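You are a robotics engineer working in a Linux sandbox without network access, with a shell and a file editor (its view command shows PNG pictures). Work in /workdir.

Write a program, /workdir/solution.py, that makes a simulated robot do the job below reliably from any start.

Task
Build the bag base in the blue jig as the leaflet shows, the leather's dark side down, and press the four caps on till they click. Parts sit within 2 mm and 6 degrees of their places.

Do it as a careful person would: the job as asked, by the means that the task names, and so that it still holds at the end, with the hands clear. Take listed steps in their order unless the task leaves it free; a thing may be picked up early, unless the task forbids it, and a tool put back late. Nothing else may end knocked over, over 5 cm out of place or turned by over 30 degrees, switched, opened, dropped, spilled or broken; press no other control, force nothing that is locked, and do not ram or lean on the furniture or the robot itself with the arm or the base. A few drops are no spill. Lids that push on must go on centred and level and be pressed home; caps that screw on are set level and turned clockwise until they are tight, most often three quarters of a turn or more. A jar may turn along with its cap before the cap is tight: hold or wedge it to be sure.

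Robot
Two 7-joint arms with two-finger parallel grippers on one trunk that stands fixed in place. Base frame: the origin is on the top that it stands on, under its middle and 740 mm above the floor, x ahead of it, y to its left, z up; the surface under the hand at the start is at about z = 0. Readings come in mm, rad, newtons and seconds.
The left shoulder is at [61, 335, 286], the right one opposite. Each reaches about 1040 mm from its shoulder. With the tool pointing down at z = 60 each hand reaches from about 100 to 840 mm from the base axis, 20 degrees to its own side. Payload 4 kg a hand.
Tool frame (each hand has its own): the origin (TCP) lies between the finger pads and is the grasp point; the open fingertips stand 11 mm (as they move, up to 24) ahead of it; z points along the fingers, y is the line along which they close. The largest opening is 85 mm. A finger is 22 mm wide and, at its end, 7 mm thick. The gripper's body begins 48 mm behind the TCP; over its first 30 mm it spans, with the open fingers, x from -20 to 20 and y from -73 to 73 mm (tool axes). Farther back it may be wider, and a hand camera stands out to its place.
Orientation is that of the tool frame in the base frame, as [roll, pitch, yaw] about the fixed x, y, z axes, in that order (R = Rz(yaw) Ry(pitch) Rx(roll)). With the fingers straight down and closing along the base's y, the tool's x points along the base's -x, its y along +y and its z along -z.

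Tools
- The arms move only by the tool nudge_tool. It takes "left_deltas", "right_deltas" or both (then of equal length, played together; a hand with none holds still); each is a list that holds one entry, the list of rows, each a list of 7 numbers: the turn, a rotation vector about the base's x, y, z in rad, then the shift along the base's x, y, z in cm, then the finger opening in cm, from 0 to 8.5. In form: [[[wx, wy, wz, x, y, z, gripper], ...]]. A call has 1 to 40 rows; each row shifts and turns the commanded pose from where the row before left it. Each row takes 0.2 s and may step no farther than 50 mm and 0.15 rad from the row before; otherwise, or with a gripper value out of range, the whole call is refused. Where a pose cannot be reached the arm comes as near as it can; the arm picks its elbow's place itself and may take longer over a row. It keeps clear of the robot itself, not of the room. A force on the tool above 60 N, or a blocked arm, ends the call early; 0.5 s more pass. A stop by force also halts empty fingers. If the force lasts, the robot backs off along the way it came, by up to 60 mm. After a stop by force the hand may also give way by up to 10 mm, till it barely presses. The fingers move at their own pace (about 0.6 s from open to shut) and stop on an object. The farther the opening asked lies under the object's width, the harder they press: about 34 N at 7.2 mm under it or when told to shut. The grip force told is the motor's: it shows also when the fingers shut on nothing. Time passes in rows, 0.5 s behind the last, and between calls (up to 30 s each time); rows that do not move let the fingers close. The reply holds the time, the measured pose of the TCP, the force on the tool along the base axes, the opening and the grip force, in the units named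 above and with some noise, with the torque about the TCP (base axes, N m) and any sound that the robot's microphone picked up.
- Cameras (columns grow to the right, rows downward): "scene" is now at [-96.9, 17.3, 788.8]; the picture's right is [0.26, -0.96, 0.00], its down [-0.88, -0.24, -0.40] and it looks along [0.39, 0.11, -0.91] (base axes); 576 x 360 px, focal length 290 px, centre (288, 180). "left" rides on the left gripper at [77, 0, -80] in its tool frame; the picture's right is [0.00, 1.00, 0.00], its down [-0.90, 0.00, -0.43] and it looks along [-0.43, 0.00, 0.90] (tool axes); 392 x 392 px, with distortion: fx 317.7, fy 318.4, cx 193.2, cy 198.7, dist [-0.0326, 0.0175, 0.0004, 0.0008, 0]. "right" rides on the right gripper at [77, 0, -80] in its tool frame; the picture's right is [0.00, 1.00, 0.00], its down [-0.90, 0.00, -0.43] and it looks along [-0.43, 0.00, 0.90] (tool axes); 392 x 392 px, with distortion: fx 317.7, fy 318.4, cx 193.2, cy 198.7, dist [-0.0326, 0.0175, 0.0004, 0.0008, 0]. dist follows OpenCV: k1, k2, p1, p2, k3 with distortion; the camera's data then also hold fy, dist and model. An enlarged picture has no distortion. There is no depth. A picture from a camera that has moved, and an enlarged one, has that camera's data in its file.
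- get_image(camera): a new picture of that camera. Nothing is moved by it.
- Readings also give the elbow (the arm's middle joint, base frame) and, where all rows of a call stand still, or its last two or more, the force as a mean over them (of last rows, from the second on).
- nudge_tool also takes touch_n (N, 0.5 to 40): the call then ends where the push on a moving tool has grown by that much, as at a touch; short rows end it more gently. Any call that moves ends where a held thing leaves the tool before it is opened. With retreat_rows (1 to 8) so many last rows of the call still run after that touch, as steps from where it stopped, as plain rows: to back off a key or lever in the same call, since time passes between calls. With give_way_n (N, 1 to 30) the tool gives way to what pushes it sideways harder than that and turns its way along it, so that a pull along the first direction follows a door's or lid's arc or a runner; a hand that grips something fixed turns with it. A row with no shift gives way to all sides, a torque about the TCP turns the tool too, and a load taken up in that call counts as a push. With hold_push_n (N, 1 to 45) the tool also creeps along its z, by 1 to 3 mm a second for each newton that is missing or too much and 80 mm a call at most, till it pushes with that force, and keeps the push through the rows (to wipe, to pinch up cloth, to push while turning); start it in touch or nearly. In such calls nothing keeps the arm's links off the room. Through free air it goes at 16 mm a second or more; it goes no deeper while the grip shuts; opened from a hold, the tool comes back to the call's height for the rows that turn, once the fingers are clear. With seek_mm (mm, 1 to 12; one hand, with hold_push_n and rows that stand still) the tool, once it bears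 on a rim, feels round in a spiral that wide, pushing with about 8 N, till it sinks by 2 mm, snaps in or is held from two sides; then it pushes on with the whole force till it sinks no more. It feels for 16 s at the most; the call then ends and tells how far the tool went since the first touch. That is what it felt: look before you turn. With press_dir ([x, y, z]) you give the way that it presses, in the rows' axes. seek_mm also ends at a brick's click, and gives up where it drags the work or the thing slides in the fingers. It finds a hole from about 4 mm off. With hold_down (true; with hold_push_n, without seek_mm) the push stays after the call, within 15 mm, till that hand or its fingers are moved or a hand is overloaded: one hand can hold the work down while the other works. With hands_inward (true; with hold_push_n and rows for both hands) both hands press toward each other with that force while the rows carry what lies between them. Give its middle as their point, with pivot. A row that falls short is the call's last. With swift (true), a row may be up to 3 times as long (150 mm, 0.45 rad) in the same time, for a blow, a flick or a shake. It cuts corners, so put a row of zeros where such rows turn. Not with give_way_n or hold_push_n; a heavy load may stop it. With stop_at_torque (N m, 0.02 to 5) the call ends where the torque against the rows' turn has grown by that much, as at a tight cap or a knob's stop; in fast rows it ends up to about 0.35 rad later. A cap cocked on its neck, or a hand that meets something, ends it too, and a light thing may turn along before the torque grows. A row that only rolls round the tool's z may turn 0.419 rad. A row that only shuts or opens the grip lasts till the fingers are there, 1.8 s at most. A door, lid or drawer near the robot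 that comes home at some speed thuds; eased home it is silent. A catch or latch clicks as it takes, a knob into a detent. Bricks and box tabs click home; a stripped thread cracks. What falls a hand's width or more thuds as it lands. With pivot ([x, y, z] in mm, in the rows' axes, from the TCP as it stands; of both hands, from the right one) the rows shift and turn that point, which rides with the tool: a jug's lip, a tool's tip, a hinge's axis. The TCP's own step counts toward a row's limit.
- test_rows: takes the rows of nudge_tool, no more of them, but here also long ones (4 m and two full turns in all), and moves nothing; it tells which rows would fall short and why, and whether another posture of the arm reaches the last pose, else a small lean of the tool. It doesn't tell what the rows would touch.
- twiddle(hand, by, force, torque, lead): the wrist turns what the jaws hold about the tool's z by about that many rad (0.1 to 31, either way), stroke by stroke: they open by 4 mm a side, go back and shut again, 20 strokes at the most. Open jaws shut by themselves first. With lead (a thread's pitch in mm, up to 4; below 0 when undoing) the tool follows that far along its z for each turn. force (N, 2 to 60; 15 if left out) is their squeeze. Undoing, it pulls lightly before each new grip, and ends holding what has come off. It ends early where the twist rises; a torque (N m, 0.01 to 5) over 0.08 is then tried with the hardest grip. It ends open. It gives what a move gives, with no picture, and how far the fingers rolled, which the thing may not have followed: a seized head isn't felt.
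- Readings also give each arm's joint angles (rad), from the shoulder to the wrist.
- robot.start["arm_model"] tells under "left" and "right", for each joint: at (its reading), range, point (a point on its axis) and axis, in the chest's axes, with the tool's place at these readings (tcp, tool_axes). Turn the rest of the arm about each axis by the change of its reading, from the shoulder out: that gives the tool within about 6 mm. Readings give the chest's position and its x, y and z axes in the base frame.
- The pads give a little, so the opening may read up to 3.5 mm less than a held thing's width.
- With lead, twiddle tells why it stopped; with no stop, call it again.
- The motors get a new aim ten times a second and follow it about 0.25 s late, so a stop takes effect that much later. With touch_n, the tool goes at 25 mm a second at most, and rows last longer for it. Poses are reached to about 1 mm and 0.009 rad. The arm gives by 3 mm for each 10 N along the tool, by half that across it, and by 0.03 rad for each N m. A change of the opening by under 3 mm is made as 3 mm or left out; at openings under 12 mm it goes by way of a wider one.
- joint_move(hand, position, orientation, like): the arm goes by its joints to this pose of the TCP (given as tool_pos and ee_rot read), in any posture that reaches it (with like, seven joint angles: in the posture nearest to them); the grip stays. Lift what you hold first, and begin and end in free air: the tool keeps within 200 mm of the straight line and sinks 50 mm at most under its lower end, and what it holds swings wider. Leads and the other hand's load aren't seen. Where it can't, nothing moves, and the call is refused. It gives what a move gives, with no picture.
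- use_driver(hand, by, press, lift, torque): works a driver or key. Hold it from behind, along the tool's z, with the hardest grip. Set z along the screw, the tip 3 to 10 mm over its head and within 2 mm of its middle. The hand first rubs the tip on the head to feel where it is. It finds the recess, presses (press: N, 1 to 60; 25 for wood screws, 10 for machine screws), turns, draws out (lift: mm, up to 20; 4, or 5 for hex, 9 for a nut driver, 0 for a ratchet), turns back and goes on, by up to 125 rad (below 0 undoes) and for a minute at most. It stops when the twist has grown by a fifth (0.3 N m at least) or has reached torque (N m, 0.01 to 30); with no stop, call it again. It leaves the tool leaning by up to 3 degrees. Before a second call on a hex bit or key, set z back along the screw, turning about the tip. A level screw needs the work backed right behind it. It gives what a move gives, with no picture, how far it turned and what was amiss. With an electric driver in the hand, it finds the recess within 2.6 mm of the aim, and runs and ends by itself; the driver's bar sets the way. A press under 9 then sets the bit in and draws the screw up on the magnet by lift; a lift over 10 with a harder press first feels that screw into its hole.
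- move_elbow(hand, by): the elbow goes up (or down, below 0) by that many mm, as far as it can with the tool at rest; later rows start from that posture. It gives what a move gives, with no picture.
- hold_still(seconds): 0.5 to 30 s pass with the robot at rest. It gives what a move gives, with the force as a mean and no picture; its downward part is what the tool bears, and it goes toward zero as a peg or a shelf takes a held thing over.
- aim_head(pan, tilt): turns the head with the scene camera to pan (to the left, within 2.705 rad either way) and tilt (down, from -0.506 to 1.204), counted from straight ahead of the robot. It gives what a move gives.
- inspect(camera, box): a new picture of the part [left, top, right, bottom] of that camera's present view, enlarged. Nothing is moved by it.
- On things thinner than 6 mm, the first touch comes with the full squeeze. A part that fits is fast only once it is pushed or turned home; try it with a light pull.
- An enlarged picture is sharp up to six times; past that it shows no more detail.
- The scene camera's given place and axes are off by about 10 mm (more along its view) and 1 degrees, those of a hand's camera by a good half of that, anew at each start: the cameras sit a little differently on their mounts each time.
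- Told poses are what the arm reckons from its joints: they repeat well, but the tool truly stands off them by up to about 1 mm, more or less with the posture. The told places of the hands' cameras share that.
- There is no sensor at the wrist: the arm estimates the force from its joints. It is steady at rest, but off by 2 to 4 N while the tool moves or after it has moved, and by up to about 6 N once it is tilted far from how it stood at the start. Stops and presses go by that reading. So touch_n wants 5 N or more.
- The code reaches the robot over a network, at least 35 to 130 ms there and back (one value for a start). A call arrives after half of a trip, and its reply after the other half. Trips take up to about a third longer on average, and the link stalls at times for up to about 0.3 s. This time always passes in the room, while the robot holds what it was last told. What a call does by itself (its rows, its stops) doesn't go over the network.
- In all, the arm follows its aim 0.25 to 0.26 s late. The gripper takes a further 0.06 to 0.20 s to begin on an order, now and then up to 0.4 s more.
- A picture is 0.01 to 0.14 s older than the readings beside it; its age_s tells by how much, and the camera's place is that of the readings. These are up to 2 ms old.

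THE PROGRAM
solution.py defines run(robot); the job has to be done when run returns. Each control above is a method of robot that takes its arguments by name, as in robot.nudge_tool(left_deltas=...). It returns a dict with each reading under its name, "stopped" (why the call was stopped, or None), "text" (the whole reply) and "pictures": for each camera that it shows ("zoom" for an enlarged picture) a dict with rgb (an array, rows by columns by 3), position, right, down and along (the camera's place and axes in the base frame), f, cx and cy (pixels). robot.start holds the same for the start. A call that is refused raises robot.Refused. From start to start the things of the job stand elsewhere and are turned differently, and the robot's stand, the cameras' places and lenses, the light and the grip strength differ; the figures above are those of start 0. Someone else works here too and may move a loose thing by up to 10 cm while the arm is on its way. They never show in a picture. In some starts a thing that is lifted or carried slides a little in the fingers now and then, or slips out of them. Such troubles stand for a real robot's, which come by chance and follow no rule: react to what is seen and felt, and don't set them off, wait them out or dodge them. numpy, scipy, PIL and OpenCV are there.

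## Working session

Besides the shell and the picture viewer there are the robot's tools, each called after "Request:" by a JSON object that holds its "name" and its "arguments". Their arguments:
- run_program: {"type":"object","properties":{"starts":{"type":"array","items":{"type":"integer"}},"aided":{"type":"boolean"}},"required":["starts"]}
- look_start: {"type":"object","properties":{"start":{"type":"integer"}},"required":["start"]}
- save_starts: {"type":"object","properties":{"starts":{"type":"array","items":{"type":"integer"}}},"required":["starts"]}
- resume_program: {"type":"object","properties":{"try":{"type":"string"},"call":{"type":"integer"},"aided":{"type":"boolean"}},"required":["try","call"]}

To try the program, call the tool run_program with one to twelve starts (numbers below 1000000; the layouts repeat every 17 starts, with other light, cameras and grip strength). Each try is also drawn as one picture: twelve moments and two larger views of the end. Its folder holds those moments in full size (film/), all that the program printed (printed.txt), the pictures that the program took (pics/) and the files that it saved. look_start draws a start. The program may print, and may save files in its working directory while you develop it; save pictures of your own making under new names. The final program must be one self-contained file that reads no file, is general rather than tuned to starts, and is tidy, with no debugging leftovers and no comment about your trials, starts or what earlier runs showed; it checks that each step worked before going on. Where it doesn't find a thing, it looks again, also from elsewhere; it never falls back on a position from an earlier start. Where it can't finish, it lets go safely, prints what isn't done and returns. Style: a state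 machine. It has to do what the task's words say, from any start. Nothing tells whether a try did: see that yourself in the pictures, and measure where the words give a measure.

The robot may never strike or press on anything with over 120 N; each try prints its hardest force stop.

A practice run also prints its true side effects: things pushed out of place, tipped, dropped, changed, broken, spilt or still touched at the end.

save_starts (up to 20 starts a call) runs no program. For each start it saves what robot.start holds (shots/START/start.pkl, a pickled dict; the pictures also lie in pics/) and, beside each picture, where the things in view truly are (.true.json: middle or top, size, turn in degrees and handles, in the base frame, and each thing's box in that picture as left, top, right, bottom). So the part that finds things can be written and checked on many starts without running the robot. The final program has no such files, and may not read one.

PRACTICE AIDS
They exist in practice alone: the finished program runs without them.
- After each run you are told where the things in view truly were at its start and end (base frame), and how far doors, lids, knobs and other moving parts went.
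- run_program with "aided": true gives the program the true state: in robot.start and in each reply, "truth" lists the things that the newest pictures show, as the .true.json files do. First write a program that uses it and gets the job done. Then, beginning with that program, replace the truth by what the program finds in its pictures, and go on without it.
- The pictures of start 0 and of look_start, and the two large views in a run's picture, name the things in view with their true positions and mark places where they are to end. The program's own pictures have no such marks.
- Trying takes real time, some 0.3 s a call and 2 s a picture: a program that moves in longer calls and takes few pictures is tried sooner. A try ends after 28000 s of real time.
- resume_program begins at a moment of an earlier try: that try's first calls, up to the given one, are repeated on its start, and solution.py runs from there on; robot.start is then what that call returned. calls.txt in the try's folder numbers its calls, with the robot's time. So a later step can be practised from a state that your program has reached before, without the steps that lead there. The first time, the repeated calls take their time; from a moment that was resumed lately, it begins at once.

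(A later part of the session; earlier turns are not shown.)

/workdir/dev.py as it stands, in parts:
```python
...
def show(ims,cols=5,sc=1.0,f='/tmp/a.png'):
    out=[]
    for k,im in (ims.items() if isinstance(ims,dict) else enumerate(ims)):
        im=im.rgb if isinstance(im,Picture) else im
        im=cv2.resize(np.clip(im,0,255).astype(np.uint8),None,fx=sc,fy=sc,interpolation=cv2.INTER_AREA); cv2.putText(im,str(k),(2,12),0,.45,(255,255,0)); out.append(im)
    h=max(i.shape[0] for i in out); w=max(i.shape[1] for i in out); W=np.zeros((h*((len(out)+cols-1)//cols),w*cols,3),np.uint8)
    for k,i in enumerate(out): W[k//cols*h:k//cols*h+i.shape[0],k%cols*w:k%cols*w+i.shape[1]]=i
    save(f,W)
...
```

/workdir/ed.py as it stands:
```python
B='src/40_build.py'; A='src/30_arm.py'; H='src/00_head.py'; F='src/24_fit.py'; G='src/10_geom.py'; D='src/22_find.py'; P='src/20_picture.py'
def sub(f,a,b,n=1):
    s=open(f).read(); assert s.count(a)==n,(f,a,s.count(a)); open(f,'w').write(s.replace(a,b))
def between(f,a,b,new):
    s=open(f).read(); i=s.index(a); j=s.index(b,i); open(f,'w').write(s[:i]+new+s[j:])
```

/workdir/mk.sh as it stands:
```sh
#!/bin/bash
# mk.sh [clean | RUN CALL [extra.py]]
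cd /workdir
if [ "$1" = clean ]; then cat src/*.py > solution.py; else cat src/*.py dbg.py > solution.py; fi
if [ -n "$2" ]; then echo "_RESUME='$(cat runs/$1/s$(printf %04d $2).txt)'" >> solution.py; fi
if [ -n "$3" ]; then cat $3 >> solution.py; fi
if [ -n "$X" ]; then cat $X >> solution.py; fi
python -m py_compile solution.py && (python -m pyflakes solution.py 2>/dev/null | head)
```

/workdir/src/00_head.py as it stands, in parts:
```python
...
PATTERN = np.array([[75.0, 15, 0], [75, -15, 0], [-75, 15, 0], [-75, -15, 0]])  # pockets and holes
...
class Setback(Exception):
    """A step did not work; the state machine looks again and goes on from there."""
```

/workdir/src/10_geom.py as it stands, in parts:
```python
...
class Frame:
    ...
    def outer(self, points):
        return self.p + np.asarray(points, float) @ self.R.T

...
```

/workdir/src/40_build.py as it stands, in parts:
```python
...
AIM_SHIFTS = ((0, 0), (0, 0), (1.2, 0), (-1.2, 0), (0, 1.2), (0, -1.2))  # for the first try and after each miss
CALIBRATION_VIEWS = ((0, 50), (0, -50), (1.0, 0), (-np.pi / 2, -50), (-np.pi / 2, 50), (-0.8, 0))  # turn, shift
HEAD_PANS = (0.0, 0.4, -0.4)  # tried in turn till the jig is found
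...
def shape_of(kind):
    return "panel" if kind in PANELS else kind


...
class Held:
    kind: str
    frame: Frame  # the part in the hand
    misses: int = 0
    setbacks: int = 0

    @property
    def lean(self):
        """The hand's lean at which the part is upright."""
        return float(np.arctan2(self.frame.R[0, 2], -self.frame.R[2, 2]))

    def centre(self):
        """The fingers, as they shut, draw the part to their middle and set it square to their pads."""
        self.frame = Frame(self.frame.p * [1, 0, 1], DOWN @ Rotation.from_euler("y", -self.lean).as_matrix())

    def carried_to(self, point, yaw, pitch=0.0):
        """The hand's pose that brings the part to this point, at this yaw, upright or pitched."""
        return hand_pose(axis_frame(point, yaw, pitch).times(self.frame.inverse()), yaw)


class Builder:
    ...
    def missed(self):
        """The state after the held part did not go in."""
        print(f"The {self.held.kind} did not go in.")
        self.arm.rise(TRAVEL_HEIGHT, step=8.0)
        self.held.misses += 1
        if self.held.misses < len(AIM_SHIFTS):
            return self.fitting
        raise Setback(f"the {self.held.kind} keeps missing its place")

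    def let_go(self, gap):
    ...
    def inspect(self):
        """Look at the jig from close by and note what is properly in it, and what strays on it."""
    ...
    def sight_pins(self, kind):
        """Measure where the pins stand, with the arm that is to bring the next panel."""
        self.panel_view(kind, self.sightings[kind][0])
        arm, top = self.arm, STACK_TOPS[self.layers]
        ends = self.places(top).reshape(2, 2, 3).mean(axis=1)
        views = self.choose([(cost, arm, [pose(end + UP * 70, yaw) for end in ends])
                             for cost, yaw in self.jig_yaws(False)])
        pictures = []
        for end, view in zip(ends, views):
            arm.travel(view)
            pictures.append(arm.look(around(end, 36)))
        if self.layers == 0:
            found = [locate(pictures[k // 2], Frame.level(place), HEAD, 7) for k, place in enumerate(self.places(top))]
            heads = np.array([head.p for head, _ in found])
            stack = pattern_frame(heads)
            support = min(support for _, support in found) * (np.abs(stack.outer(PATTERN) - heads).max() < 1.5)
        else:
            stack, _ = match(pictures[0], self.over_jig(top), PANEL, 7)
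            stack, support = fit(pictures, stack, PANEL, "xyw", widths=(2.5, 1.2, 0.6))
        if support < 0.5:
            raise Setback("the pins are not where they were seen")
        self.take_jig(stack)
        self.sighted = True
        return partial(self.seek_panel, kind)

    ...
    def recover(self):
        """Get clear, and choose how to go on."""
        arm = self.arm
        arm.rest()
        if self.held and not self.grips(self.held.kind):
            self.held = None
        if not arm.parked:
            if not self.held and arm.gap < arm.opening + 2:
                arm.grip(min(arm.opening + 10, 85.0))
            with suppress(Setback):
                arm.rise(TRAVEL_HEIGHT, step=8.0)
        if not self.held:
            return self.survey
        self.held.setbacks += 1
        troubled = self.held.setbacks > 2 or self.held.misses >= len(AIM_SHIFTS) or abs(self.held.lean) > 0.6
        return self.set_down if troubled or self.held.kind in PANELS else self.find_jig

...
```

View /tmp/a.png

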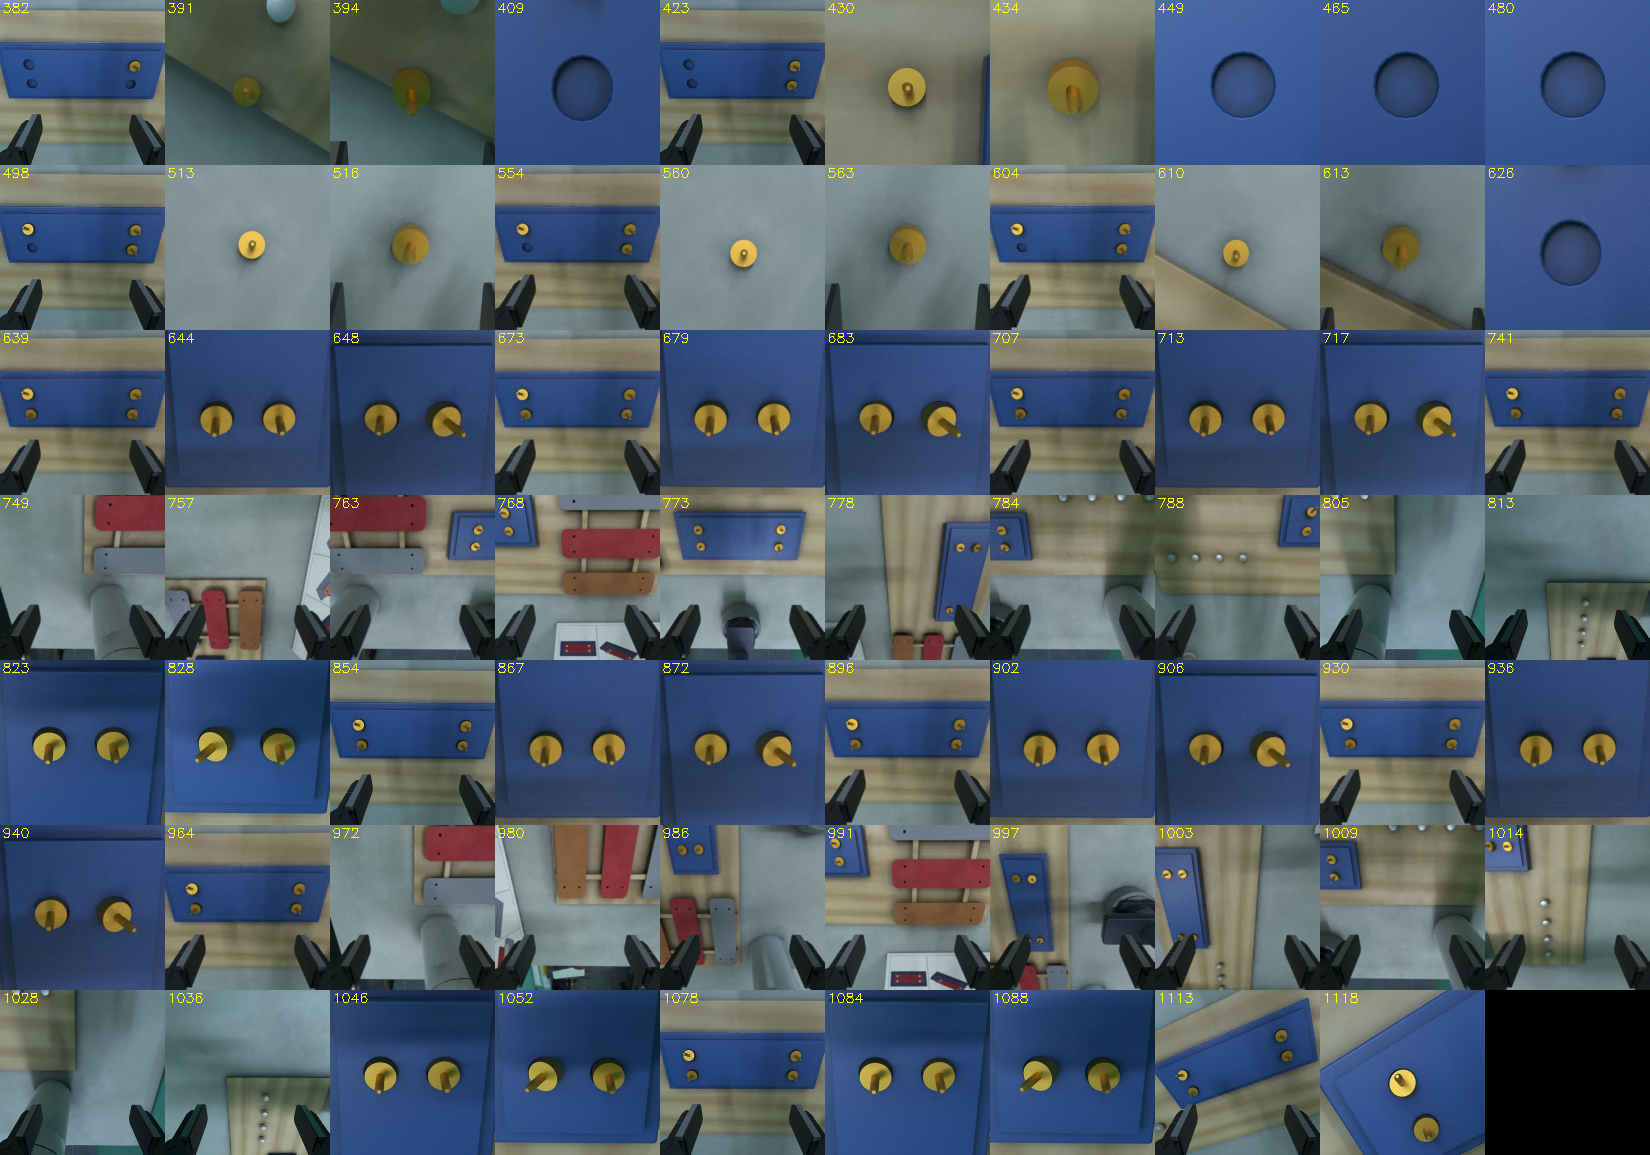

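```bash
cd /workdir && cat > e27.py <<'EOF'
from ed import *
sub(B,'''            support = min(support for _, support in found) * (np.abs(stack.outer(PATTERN) - heads).max() < 1.5)
        else:
''','''            offs = np.abs(stack.outer(PATTERN) - heads).max(axis=1) + [2.0 * (seen < 0.5) for _, seen in found]
            if offs.max() > 1.5:
                self.feet[offs.argmax()] = False
                raise Setback("a foot does not sit square in its pocket")
        else:
''')
sub(B,'''        if support < 0.5:
            raise Setback("the pins are not where they were seen")
''','''            if support < 0.5:
                raise Setback("the pins are not where they were seen")
''')
EOF
python e27.py; ./mk.sh; grep -n "def sight_pins" -A32 src/40_build.py
```

```text
592:    def sight_pins(self, kind):
593-        """Measure where the pins stand, with the arm that is to bring the next panel."""
594-        self.panel_view(kind, self.sightings[kind][0])
595-        arm, top = self.arm, STACK_TOPS[self.layers]
596-        ends = self.places(top).reshape(2, 2, 3).mean(axis=1)
597-        views = self.choose([(cost, arm, [pose(end + UP * 70, yaw) for end in ends])
598-                             for cost, yaw in self.jig_yaws(False)])
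599-        pictures = []
600-        for end, view in zip(ends, views):
601-            arm.travel(view)
602-            pictures.append(arm.look(around(end, 36)))
603-        if self.layers == 0:
604-            found = [locate(pictures[k // 2], Frame.level(place), HEAD, 7) for k, place in enumerate(self.places(top))]
605-            heads = np.array([head.p for head, _ in found])
606-            stack = pattern_frame(heads)
607-            offs = np.abs(stack.outer(PATTERN) - heads).max(axis=1) + [2.0 * (seen < 0.5) for _, seen in found]
608-            if offs.max() > 1.5:
609-                self.feet[offs.argmax()] = False
610-                raise Setback("a foot does not sit square in its pocket")
611-        else:
612-            stack, _ = match(pictures[0], self.over_jig(top), PANEL, 7)
613-            stack, support = fit(pictures, stack, PANEL, "xyw", widths=(2.5, 1.2, 0.6))
614-            if support < 0.5:
615-                raise Setback("the pins are not where they were seen")
616-        self.take_jig(stack)
617-        self.sighted = True
618-        return partial(self.seek_panel, kind)
619-
620-    def seek_panel(self, kind):
621-        """Measure a panel, and see whether it can be taken as it lies."""
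622-        rough = self.sightings[kind].pop(0)
623-        for _ in range(3):
624-            view, aimed_at = self.panel_view(kind, rough), rough.p
```

Request:
{"name": "run_program", "arguments": {"starts": [216], "aided": true}}

```text
start 216: the program ran to its end; ended at 883 s after 741 calls; force stops 0; side effects: none; picture: runs/052_start216/film.png
truly, at the start (base frame, mm): brown leather panel middle [348.0, 273.0, 23.0], turned -90.0 degrees; grey stiffener panel middle [172.0, 273.0, 23.0], turned -90.0 degrees; red lining panel middle [260.0, 273.0, 23.0], turned -90.0 degrees; brass bag foot middle [297.0, -381.0, 21.0], turned -4.0 degrees; silver rivet cap middle [290.0, -187.0, 19.0], turned -90.0 degrees; silver rivet cap middle [290.0, -237.0, 19.0], turned -90.0 degrees; silver rivet cap middle [290.0, -287.0, 19.0], turned -90.0 degrees; silver rivet cap middle [290.0, -337.0, 19.0], turned -90.0 degrees; thread spool middle [635.0, -357.0, 32.0], turned -90.0 degrees; thread spool middle [650.0, -437.0, 32.0], turned -90.0 degrees; thread spool middle [640.0, -517.0, 32.0], turned -90.0 degrees; bag base leaflet middle [576.0, 358.0, 133.0], turned -89.0 degrees
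truly, at the end (base frame, mm): brown leather panel middle [220.0, 4.0, 34.0], turned -90.0 degrees; grey stiffener panel middle [220.0, 4.0, 37.0], turned -89.0 degrees; red lining panel middle [220.0, 4.0, 40.0], turned -89.0 degrees; silver rivet cap middle [205.0, -72.0, 47.0], turned -63.0 degrees; silver rivet cap middle [234.0, 78.0, 47.0], turned -63.0 degrees; silver rivet cap middle [205.0, 78.0, 47.0], turned -65.0 degrees; silver rivet cap middle [236.0, -72.0, 47.0], turned -29.0 degrees; bag base leaflet middle [576.0, 358.0, 133.0], turned -89.0 degrees
Setback: the left arm was stopped: stopped in row 4 (left hand): the held thing left the tool; the commanded pose is now the measured one
Setback: the panel is not in the hand as it was taken
Setback: the right arm was stopped: stopped in row 4 (right hand): the held thing left the tool; the commanded pose is now the measured one
The bag base is built, and its four caps are pressed home.
```

```bash
cd /workdir && awk '$1>=420 && $1<=492' runs/051_start216/calls.txt | awk '{printf "%s:%s:%s ", $1,$2,$4}'; cat > solution.py <<'EOF'
import numpy as np
def run(robot):
    s=robot.start
    print({k:s[k] for k in s if k.startswith('left_') and 'joint' not in k})
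    r=robot.inspect(camera='left',box=[130,220,262,352])
    print([(t['name'],t['centre'],t['yaw'],t['tilt']) for t in r.get('truth',[]) if 'foot' in t['name']])
    r=robot.get_image(camera='left')
    print([(t['name'],t['centre'],t['yaw'],t['tilt']) for t in r.get('truth',[]) if 'foot' in t['name']])
EOF
```

```text
420:531.0:nudge_tool 421:532.1:hold_still 422:532.2:inspect 423:533.3:move_elbow 424:534.7:nudge_tool 425:535.7:nudge_tool 426:536.7:nudge_tool 427:537.7:nudge_tool 428:539.6:nudge_tool 429:556.8:nudge_tool 430:558.4:nudge_tool 431:559.2:nudge_tool 432:559.4:test_rows 433:560.3:move_elbow 434:561.9:nudge_tool 435:563.0:hold_still 436:563.0:inspect 437:564.0:move_elbow 438:565.4:nudge_tool 439:566.4:nudge_tool 440:567.4:nudge_tool 441:568.4:nudge_tool 442:569.4:nudge_tool 443:570.4:nudge_tool 444:572.4:nudge_tool 445:581.5:nudge_tool 446:582.3:nudge_tool 447:583.7:nudge_tool 448:584.9:nudge_tool 449:585.0:test_rows 450:585.9:move_elbow 451:588.3:nudge_tool 452:589.5:hold_still 453:589.6:inspect 454:590.1:test_rows 455:591.0:move_elbow 456:594.6:nudge_tool 457:596.0:nudge_tool 458:597.3:nudge_tool 459:598.7:nudge_tool 460:600.9:joint_move 461:604.3:nudge_tool 462:604.4:test_rows 463:606.2:nudge_tool 464:608.0:move_elbow 465:609.4:nudge_tool 466:610.9:nudge_tool 467:612.0:hold_still 468:612.1:inspect 469:613.8:nudge_tool 470:614.9:hold_still 471:615.0:inspect 472:616.1:test_rows 473:618.5:nudge_tool 474:622.0:nudge_tool 475:624.6:nudge_tool 476:625.6:nudge_tool 477:628.8:nudge_tool 478:630.2:nudge_tool 479:631.4:nudge_tool 480:631.5:test_rows 481:632.0:nudge_tool 482:633.1:hold_still 483:634.5:nudge_tool 484:636.3:nudge_tool 485:636.5:test_rows 486:637.8:nudge_tool 487:639.8:nudge_tool 488:642.0:nudge_tool 489:644.4:nudge_tool 490:645.9:nudge_tool 491:647.1:nudge_tool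 492:648.5:nudge_tool 
```

Request:
{"name": "resume_program", "arguments": {"try": "051_start216", "call": 425, "aided": true}}

```text
start 216: the program ran to its end; ended at 536 s after 2 calls; force stops 0; side effects: bb foot2 is still touched; picture: runs/053_start216/film.png
truly, at the start (base frame, mm): brown leather panel middle [348.0, 273.0, 23.0], turned -90.0 degrees; grey stiffener panel middle [172.0, 273.0, 23.0], turned -90.0 degrees; red lining panel middle [260.0, 273.0, 23.0], turned -90.0 degrees; brass bag foot middle [297.0, -381.0, 21.0], turned -4.0 degrees; silver rivet cap middle [290.0, -187.0, 19.0], turned -90.0 degrees; silver rivet cap middle [290.0, -237.0, 19.0], turned -90.0 degrees; silver rivet cap middle [290.0, -287.0, 19.0], turned -90.0 degrees; silver rivet cap middle [290.0, -337.0, 19.0], turned -90.0 degrees; thread spool middle [635.0, -357.0, 32.0], turned -90.0 degrees; thread spool middle [650.0, -437.0, 32.0], turned -90.0 degrees; thread spool middle [640.0, -517.0, 32.0], turned -90.0 degrees; bag base leaflet middle [576.0, 358.0, 133.0], turned -89.0 degrees
truly, at the end (base frame, mm): brown leather panel middle [348.0, 273.0, 23.0], turned -90.0 degrees; grey stiffener panel middle [172.0, 273.0, 23.0], turned -90.0 degrees; red lining panel middle [260.0, 273.0, 23.0], turned -90.0 degrees; brass bag foot middle [54.0, -166.0, 12.0], turned 19.0 degrees; brass bag foot middle [208.0, -72.0, 43.0], turned 169.0 degrees; silver rivet cap middle [290.0, -187.0, 19.0], turned -90.0 degrees; blue base jig middle [220.0, 3.0, 19.0], turned -90.0 degrees; bag base board middle [260.0, 3.0, 11.0], turned -90.0 degrees; bag base leaflet middle [576.0, 358.0, 133.0], turned -89.0 degrees
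{'left_tool_pos': [399.8, 449.0, 454.2], 'left_ee_rot': [-3.14, 0.002, -1.569], 'left_wrist_force': [-1.1, -0.7, 1.1], 'left_wrist_torque': [0.03, -0.1, 0.0], 'left_finger_gap': 85.1, 'left_gripper_force': 0.0, 'left_elbow': [106.9, 349.1, 704.0]}
[('brass bag foot', [235.0, 78.0, 35.0], 55.0, 0)]
[('brass bag foot', [235.0, 78.0, 35.0], 55.0, 0)]
```

```bash
cd /workdir && sed -i "s/'left'/'right'/g; s/left_/right_/" solution.py && cat solution.py
```

```text
import numpy as np
def run(robot):
    s=robot.start
    print({k:s[k] for k in s if k.startswith('right_') and 'joint' not in k})
    r=robot.inspect(camera='right',box=[130,220,262,352])
    print([(t['name'],t['centre'],t['yaw'],t['tilt']) for t in r.get('truth',[]) if 'foot' in t['name']])
    r=robot.get_image(camera='right')
    print([(t['name'],t['centre'],t['yaw'],t['tilt']) for t in r.get('truth',[]) if 'foot' in t['name']])
```

Request:
{"name": "resume_program", "arguments": {"try": "051_start216", "call": 425, "aided": true}}

```text
start 216: the program ran to its end; ended at 536 s after 2 calls; force stops 0; side effects: bb foot2 is still touched; picture: runs/054_start216/film.png
truly, at the start (base frame, mm): brown leather panel middle [348.0, 273.0, 23.0], turned -90.0 degrees; grey stiffener panel middle [172.0, 273.0, 23.0], turned -90.0 degrees; red lining panel middle [260.0, 273.0, 23.0], turned -90.0 degrees; brass bag foot middle [297.0, -381.0, 21.0], turned -4.0 degrees; silver rivet cap middle [290.0, -187.0, 19.0], turned -90.0 degrees; silver rivet cap middle [290.0, -237.0, 19.0], turned -90.0 degrees; silver rivet cap middle [290.0, -287.0, 19.0], turned -90.0 degrees; silver rivet cap middle [290.0, -337.0, 19.0], turned -90.0 degrees; thread spool middle [635.0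, -357.0, 32.0], turned -90.0 degrees; thread spool middle [650.0, -437.0, 32.0], turned -90.0 degrees; thread spool middle [640.0, -517.0, 32.0], turned -90.0 degrees; bag base leaflet middle [576.0, 358.0, 133.0], turned -89.0 degrees
truly, at the end (base frame, mm): brown leather panel middle [348.0, 273.0, 23.0], turned -90.0 degrees; grey stiffener panel middle [172.0, 273.0, 23.0], turned -90.0 degrees; red lining panel middle [260.0, 273.0, 23.0], turned -90.0 degrees; brass bag foot middle [54.0, -166.0, 12.0], turned 19.0 degrees; brass bag foot middle [208.0, -72.0, 43.0], turned 169.0 degrees; silver rivet cap middle [290.0, -187.0, 19.0], turned -90.0 degrees; blue base jig middle [220.0, 3.0, 19.0], turned -90.0 degrees; bag base board middle [260.0, 3.0, 11.0], turned -90.0 degrees; bag base leaflet middle [576.0, 358.0, 133.0], turned -89.0 degrees
{'right_tool_pos': [209.8, -72.3, 70.2], 'right_ee_rot': [3.14, -0.199, -3.14], 'right_wrist_force': [-0.9, -0.1, 1.9], 'right_wrist_torque': [0.17, -0.22, 0.11], 'right_finger_gap': 4.1, 'right_gripper_force': 27.4, 'right_elbow': [239.0, -218.9, 650.1]}
[('brass bag foot', [208.0, -72.0, 44.0], 169.0, 14)]
[('brass bag foot', [208.0, -72.0, 44.0], 169.0, 14)]
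```

```bash
cd /workdir && python - <<'EOF'
from dev import *
fs=sorted(glob.glob('runs/054_start216/pics/*.png')); print(fs[-4:])
show([np.array(Image.open(f).convert('RGB')) for f in fs[-2:]],cols=2,sc=1.3)
EOF
```

```text
['runs/054_start216/pics/472_zoom.png', 'runs/054_start216/pics/473_right.png']
```

View /tmp/a.png

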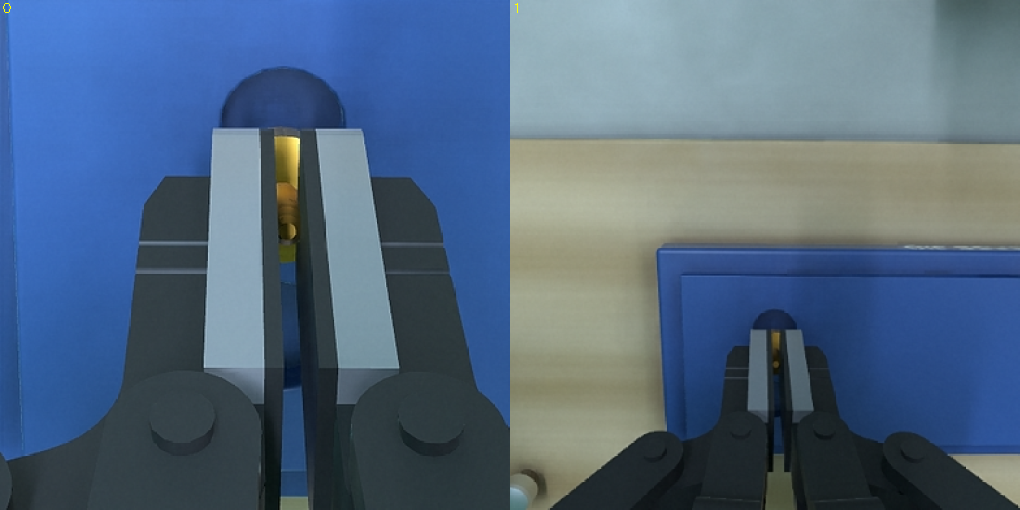

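```bash
cd /workdir && python - <<'EOF'
import glob,re
for f in sorted(glob.glob('runs/0[3-5]*/log.txt')):
    if int(f[5:8])<36: continue
    L=open(f).read().split('\n'); out=[]; cur=None
    for i,l in enumerate(L):
        if '== ' in l: cur=l.split('== ')[1].split()[0]
        if cur=='fit_foot' and re.search(r'\] +feel (True|False)',l):
            ins=[x for x in L[i-3:i] if 'insert' in x]
            d=re.search(r'\] (-?[\d.]+) \[',ins[-1].split('insert')[1]).group(1) if ins else '?'
            z=re.search(r'feel \w+ \[\s*\S+\s+\S+\s+(\S+)',l).group(1)
            z0=[x for x in L[i-4:i] if 'feel [' in x]; z0=re.search(r'True \[\s*\S+\s+\S+\s+(\S+)',z0[-1]).group(1) if z0 else 0
            nxt=[x.split('== ')[1].split()[0] for x in L[i:i+30] if '== ' in x][:1]
            out.append(f"{l.split()[0]} {'T' if 'True' in l else 'F'} d0={d} sank={float(z0)-float(z):.1f} ->{nxt[0] if nxt else ''}")
    if out: print(f[5:-8],'; '.join(out))
EOF
```

```text
037_start21 [451] T d0=-5.02 sank=8.9 ->inspect
041_start42 [125] T d0=2.30 sank=2.6 ->inspect
041_start44 [151] F d0=3.10 sank=4.1 ->fit_foot
045_start70 [165] T d0=2.90 sank=0.0 ->inspect
046_start84 [391] F d0=2.10 sank=5.4 ->fit_foot
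046_start89 [340] F d0=1.90 sank=5.2 ->fit_foot; [351] T d0=2.40 sank=4.8 ->inspect
```

```bash
cd /workdir && cat > e28.py <<'EOF'
from ed import *
sub(B,'''CALIBRATION_VIEWS =''','''MOST_MISSES = {"foot": 2, "cap": len(AIM_SHIFTS), "panel": len(AIM_SHIFTS)}  # then the part is taken anew
CALIBRATION_VIEWS =''')
sub(B,'''    def centre(self):''','''    @property
    def keeps_missing(self):
        return self.misses >= MOST_MISSES[shape_of(self.kind)]

    def centre(self):''')
sub(B,'''        if self.held.misses < len(AIM_SHIFTS):
            return self.fitting
        raise Setback(f"the {self.held.kind} keeps missing its place")
''','''        if self.held.keeps_missing:
            raise Setback(f"the {self.held.kind} keeps missing its place")
        return self.fitting
''')
sub(B,"self.held.misses >= len(AIM_SHIFTS) or","self.held.keeps_missing or")
EOF
python e28.py; grep -E '== (survey|inspect)|!!' runs/052_start216/log.txt | cut -c1-90 | head -24; grep -n -E "aim_head" runs/051_start216/calls.txt | head -12
```

```text
[0] == survey left 0.0 0 0 0 
[95] == inspect left 120.3 0 0 0 
[117] !! Setback the left arm was stopped: stopped in row 4 (left hand): the held thing le
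[119] == survey left 149.2 0 0 0 
[137] == inspect left 162.5 0 0 0 
[178] == inspect left 228.9 1 0 0 
[219] == inspect left 277.9 2 0 0 
[250] == inspect left 314.3 3 0 0 
[288] == inspect left 363.2 4 0 0 
[329] == inspect left 410.0 4 0 0 
[387] == inspect right 479.8 4 1 0 
[427] !! Setback the panel is not in the hand as it was taken
[430] == survey right 526.5 4 2 0 
[446] == inspect right 534.6 4 2 0 
[479] == inspect right 581.3 4 2 0 
[513] !! Setback the right arm was stopped: stopped in row 4 (right hand): the held thing 
[516] == survey right 620.7 4 2 0 
[534] == inspect right 632.4 4 2 0 
[578] == inspect right 691.3 4 2 0 
[615] == inspect right 737.2 4 3 1 
[653] == inspect right 781.1 4 3 2 
[690] == inspect right 822.8 4 3 3 
[730] == inspect right 868.5 4 3 4 
4:4 17.4 s aim_head
140:140 176.9 s aim_head
183:183 225.9 s aim_head
223:223 276.4 s aim_head
494:494 651.9 s aim_head
543:543 712.7 s aim_head
610:610 790.6 s aim_head
644:644 829.6 s aim_head
678:678 868.9 s aim_head
787:787 1007.7 s aim_head
831:831 1057.5 s aim_head
865:865 1097.1 s aim_head
```

```bash
cd /workdir && cat > x_feet.py <<'EOF'
def _first(b,state):
    b.feet=[True]*4; b.sightings['foot']=[]
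    return state
EOF
./mk.sh 052_start216 137 x_feet.py; sed -n 608,621p runs/051_start216/calls.txt | tr '\n' ';'
```

```text
608 786.1 s nudge_tool;609 789.5 s joint_move;610 790.6 s aim_head;611 790.7 s get_image;612 790.8 s inspect;613 790.9 s inspect;614 791.0 s inspect;615 791.1 s inspect;616 791.2 s inspect;617 791.4 s inspect;618 791.5 s inspect;619 791.6 s inspect;620 798.3 s nudge_tool;621 798.4 s test_rows;
```

Request:
{"name": "resume_program", "arguments": {"try": "051_start216", "call": 619, "aided": true}}

```text
start 216: the program ran to its end; ended at 1432 s after 547 calls; force stops 0; side effects: none; picture: runs/055_start216/film.png
truly, at the start (base frame, mm): brown leather panel middle [348.0, 273.0, 23.0], turned -90.0 degrees; grey stiffener panel middle [172.0, 273.0, 23.0], turned -90.0 degrees; red lining panel middle [260.0, 273.0, 23.0], turned -90.0 degrees; brass bag foot middle [297.0, -381.0, 21.0], turned -4.0 degrees; silver rivet cap middle [290.0, -187.0, 19.0], turned -90.0 degrees; silver rivet cap middle [290.0, -237.0, 19.0], turned -90.0 degrees; silver rivet cap middle [290.0, -287.0, 19.0], turned -90.0 degrees; silver rivet cap middle [290.0, -337.0, 19.0], turned -90.0 degrees; thread spool middle [635.0, -357.0, 32.0], turned -90.0 degrees; thread spool middle [650.0, -437.0, 32.0], turned -90.0 degrees; thread spool middle [640.0, -517.0, 32.0], turned -90.0 degrees; bag base leaflet middle [576.0, 358.0, 133.0], turned -89.0 degrees
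truly, at the end (base frame, mm): brown leather panel middle [220.0, 2.0, 34.0], turned -90.0 degrees; grey stiffener panel middle [220.0, 2.0, 37.0], turned -90.0 degrees; red lining panel middle [220.0, 2.0, 40.0], turned -90.0 degrees; silver rivet cap middle [205.0, -72.0, 47.0], turned -64.0 degrees; silver rivet cap middle [235.0, 77.0, 47.0], turned -63.0 degrees; silver rivet cap middle [205.0, 78.0, 47.0], turned -66.0 degrees; silver rivet cap middle [235.0, -72.0, 47.0], turned -30.0 degrees; bag base leaflet middle [576.0, 358.0, 133.0], turned -89.0 degrees
Setback: the right arm was stopped: stopped in row 2 (right hand): the held thing left the tool; the commanded pose is now the measured one
Setback: a foot does not sit square in its pocket
The bag base is built, and its four caps are pressed home.
```

```bash
cd /workdir && grep -E '==|!!|truth foot|measure_foot|insert|locate ->' runs/055_start216/log.txt | cut -c1-140 | head -64
```

```text
[139] == inspect left 795.7 4 0 0 
[144]     locate -> (F([205.08  77.38  32.  ] yaw 0.00 tilt 0.0), 0.92)
[144]     locate -> (F([235.1   77.99  32.  ] yaw 0.00 tilt 0.0), 0.90)
[144]     locate -> (F([204.37 -72.41  32.  ] yaw 0.00 tilt 0.0), 0.54)
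[144] == sweep left 804.8 3 0 0 
[179]       truth foot(142,-165,21 y13 t0)
[217] == seek right 895.5 3 0 0 
[217] == seek_small right 895.5 3 0 0 
[226]     measure_foot -> F([ 141.63 -164.81   18.  ] yaw 0.00 tilt 0.0)
[226] == grasp right 907.5 3 0 0 
[233] == fit_foot right 917.1 3 0 0 F([-0.53  0.    4.54] yaw 180.00 tilt 168.8)
[249] !! Setback the right arm was stopped: stopped in row 2 (right hand): the held thing left the tool; the commanded pose is now the measu
[249] == recover right 940.7 3 0 0 F([-0.53  0.    4.54] yaw 180.00 tilt 168.8)
[252] == survey right 944.4 3 0 0 
[263]       truth foot(235,-72,35 y-76 t0)
[269] == inspect right 954.5 3 0 0 
[276]     locate -> (F([205.39  77.92  32.  ] yaw 0.00 tilt 0.0), 0.90)
[276]     locate -> (F([235.46  78.57  32.  ] yaw 0.00 tilt 0.0), 0.88)
[276]     locate -> (F([205.   -72.49  32.  ] yaw 0.00 tilt 0.0), 0.67)
[276] == seek right 970.2 3 0 0 
[276] == seek_small right 970.2 3 0 0 
[285]     measure_foot -> F([235.04 -71.38  32.  ] yaw 0.00 tilt 0.0)
[285] == grasp right 979.1 3 0 0 
[294] == fit_foot right 990.3 3 0 0 F([ 0.26 -0.    3.1 ] yaw 180.00 tilt 180.0)
[304]    insert [234.76 -71.66  28.  ] 5.10 [ 0.26 -0.    3.1 ] part [234.59 -71.24  31.9 ]
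[307] == inspect right 1004.7 4 0 0 
[312]     locate -> (F([205.31  77.85  32.  ] yaw 0.00 tilt 0.0), 0.90)
[312]     locate -> (F([235.34  78.47  32.  ] yaw 0.00 tilt 0.0), 0.88)
[312]     locate -> (F([204.9 -72.4  32. ] yaw 0.00 tilt 0.0), 0.69)
[312]     locate -> (F([234.71 -71.28  32.  ] yaw 0.00 tilt 0.0), 0.90)
[312] == seek right 1009.0 4 0 0 
[312] == sight_pins right 1009.0 4 0 0 
[322]     locate -> (F([205.2   77.54  32.  ] yaw 0.00 tilt 0.0), 0.92)
[322]     locate -> (F([235.24  78.18  32.  ] yaw 0.00 tilt 0.0), 0.92)
[322]     locate -> (F([203.88 -73.09  32.  ] yaw 0.00 tilt 0.0), 0.35)
[322]     locate -> (F([235.03 -71.8   32.  ] yaw 0.00 tilt 0.0), 0.92)
[322] !! Setback a foot does not sit square in its pocket
[322] == recover right 1018.8 3 0 0 
[324] == survey right 1021.3 3 0 0 
[340] == inspect right 1028.8 3 0 0 
[347]     locate -> (F([205.26  77.96  32.  ] yaw 0.00 tilt 0.0), 0.90)
[347]     locate -> (F([235.33  78.64  32.  ] yaw 0.00 tilt 0.0), 0.90)
[347]     locate -> (F([234.9  -71.29  32.  ] yaw 0.00 tilt 0.0), 0.88)
[347] == seek right 1044.8 3 0 0 
[347] == seek_small right 1044.8 3 0 0 
[356]     measure_foot -> F([204.26 -71.5   32.  ] yaw 0.00 tilt 0.0)
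[356] == grasp right 1053.4 3 0 0 
[364] == fit_foot right 1063.7 3 0 0 F([-0.26 -0.    3.1 ] yaw 180.00 tilt 180.0)
[369]       truth foot(283,-70,70 y170 t5)
[379]    insert [205.15 -71.43  28.  ] 5.00 [-0.26 -0.    3.1 ] part [205.11 -71.69  32.  ]
[382] == inspect right 1084.2 4 0 0 
[387]       truth foot(205,-72,35 y169 t0)
[387]     locate -> (F([205.09  78.1   32.  ] yaw 0.00 tilt 0.0), 0.90)
[387]     locate -> (F([235.12  78.76  32.  ] yaw 0.00 tilt 0.0), 0.90)
[387]     locate -> (F([205.42 -71.24  32.  ] yaw 0.00 tilt 0.0), 0.92)
[387]     locate -> (F([234.68 -71.    32.  ] yaw 0.00 tilt 0.0), 0.90)
[387] == seek right 1088.5 4 0 0 
[387] == sight_pins right 1088.5 4 0 0 
[397]     locate -> (F([205.31  77.45  32.  ] yaw 0.00 tilt 0.0), 0.92)
[397]     locate -> (F([235.37  78.09  32.  ] yaw 0.00 tilt 0.0), 0.92)
[397]     locate -> (F([205.72 -71.8   32.  ] yaw 0.00 tilt 0.0), 0.92)
[397]     locate -> (F([235.  -71.6  32. ] yaw 0.00 tilt 0.0), 0.92)
[397] == seek_panel right 1099.1 4 0 0 
[403] == grasp right 1105.1 4 0 0 
```

```bash
cd /workdir && python - <<'EOF'
import glob,re,itertools,collections
tot=collections.Counter(); reps=collections.defaultdict(list)
for f in sorted(glob.glob('runs/0[45]*/printed.txt')):
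    if int(f[5:8])<41: continue
    L=[re.sub(r'(left|right) |in row \d+ |\((left |right )?hand\)','',l)[:70] for l in open(f).read().split('\n') if l.startswith('Setback')]
    for k,g in itertools.groupby(L):
        n=len(list(g)); tot[k]+=n
        if n>=3 and 'forced' not in k and 'left the' not in k and 'held thing' not in k: reps[k].append(f"{f[5:-12]}:{n}")
for k,n in tot.most_common(): print(n,k,reps.get(k,''))
EOF
```

```text
273 Setback: forced drop 
73 Setback: the arm was stopped: stopped : the held thing the tool; the c 
31 Setback: the foot could not be measured ['044_start21:8', '044_start21:3']
21 Setback: the fingers met something beside the cap ['048_start97:3']
16 Setback: the arm fell short ['045_start77:3', '048_start94:4']
12 Setback: the stiffener is not where it was seen ['044_start18:10']
11 Setback: no foot is in sight ['041_start42:9']
11 Setback: the fingers missed the foot ['048_start94:3']
11 Setback: the cap is not where it was seen ['048_start94:3']
11 Setback: the cap is not in the hand as it was taken ['046_start81:3', '048_start96:6']
10 Setback: the cap could not be measured 
9 Setback: the pins are not where they were seen ['051_start216:9']
8 Setback: the leather is not where it was seen ['045_start80:7']
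5 Setback: no way to reach it 
5 Setback: the fingers met something beside the foot 
4 Setback: the fingers missed the cap 
4 Setback: it found no way there; nothing moved ['049_start111:4']
3 Setback: the foot is not where it was seen 
3 Setback: the fingers missed the stiffener ['045_start80:3']
1 Setback: nothing was felt under the foot 
1 Setback: the fingers missed the leather 
1 Setback: the lining is not where it was seen 
1 Setback: that cap is on its pin already 
1 Setback: the panel is not in the hand as it was taken 
1 Setback: a foot does not sit square in its pocket 
```

```bash
cd /workdir && X=h_small.py ./mk.sh
```

```text
(no output)
```

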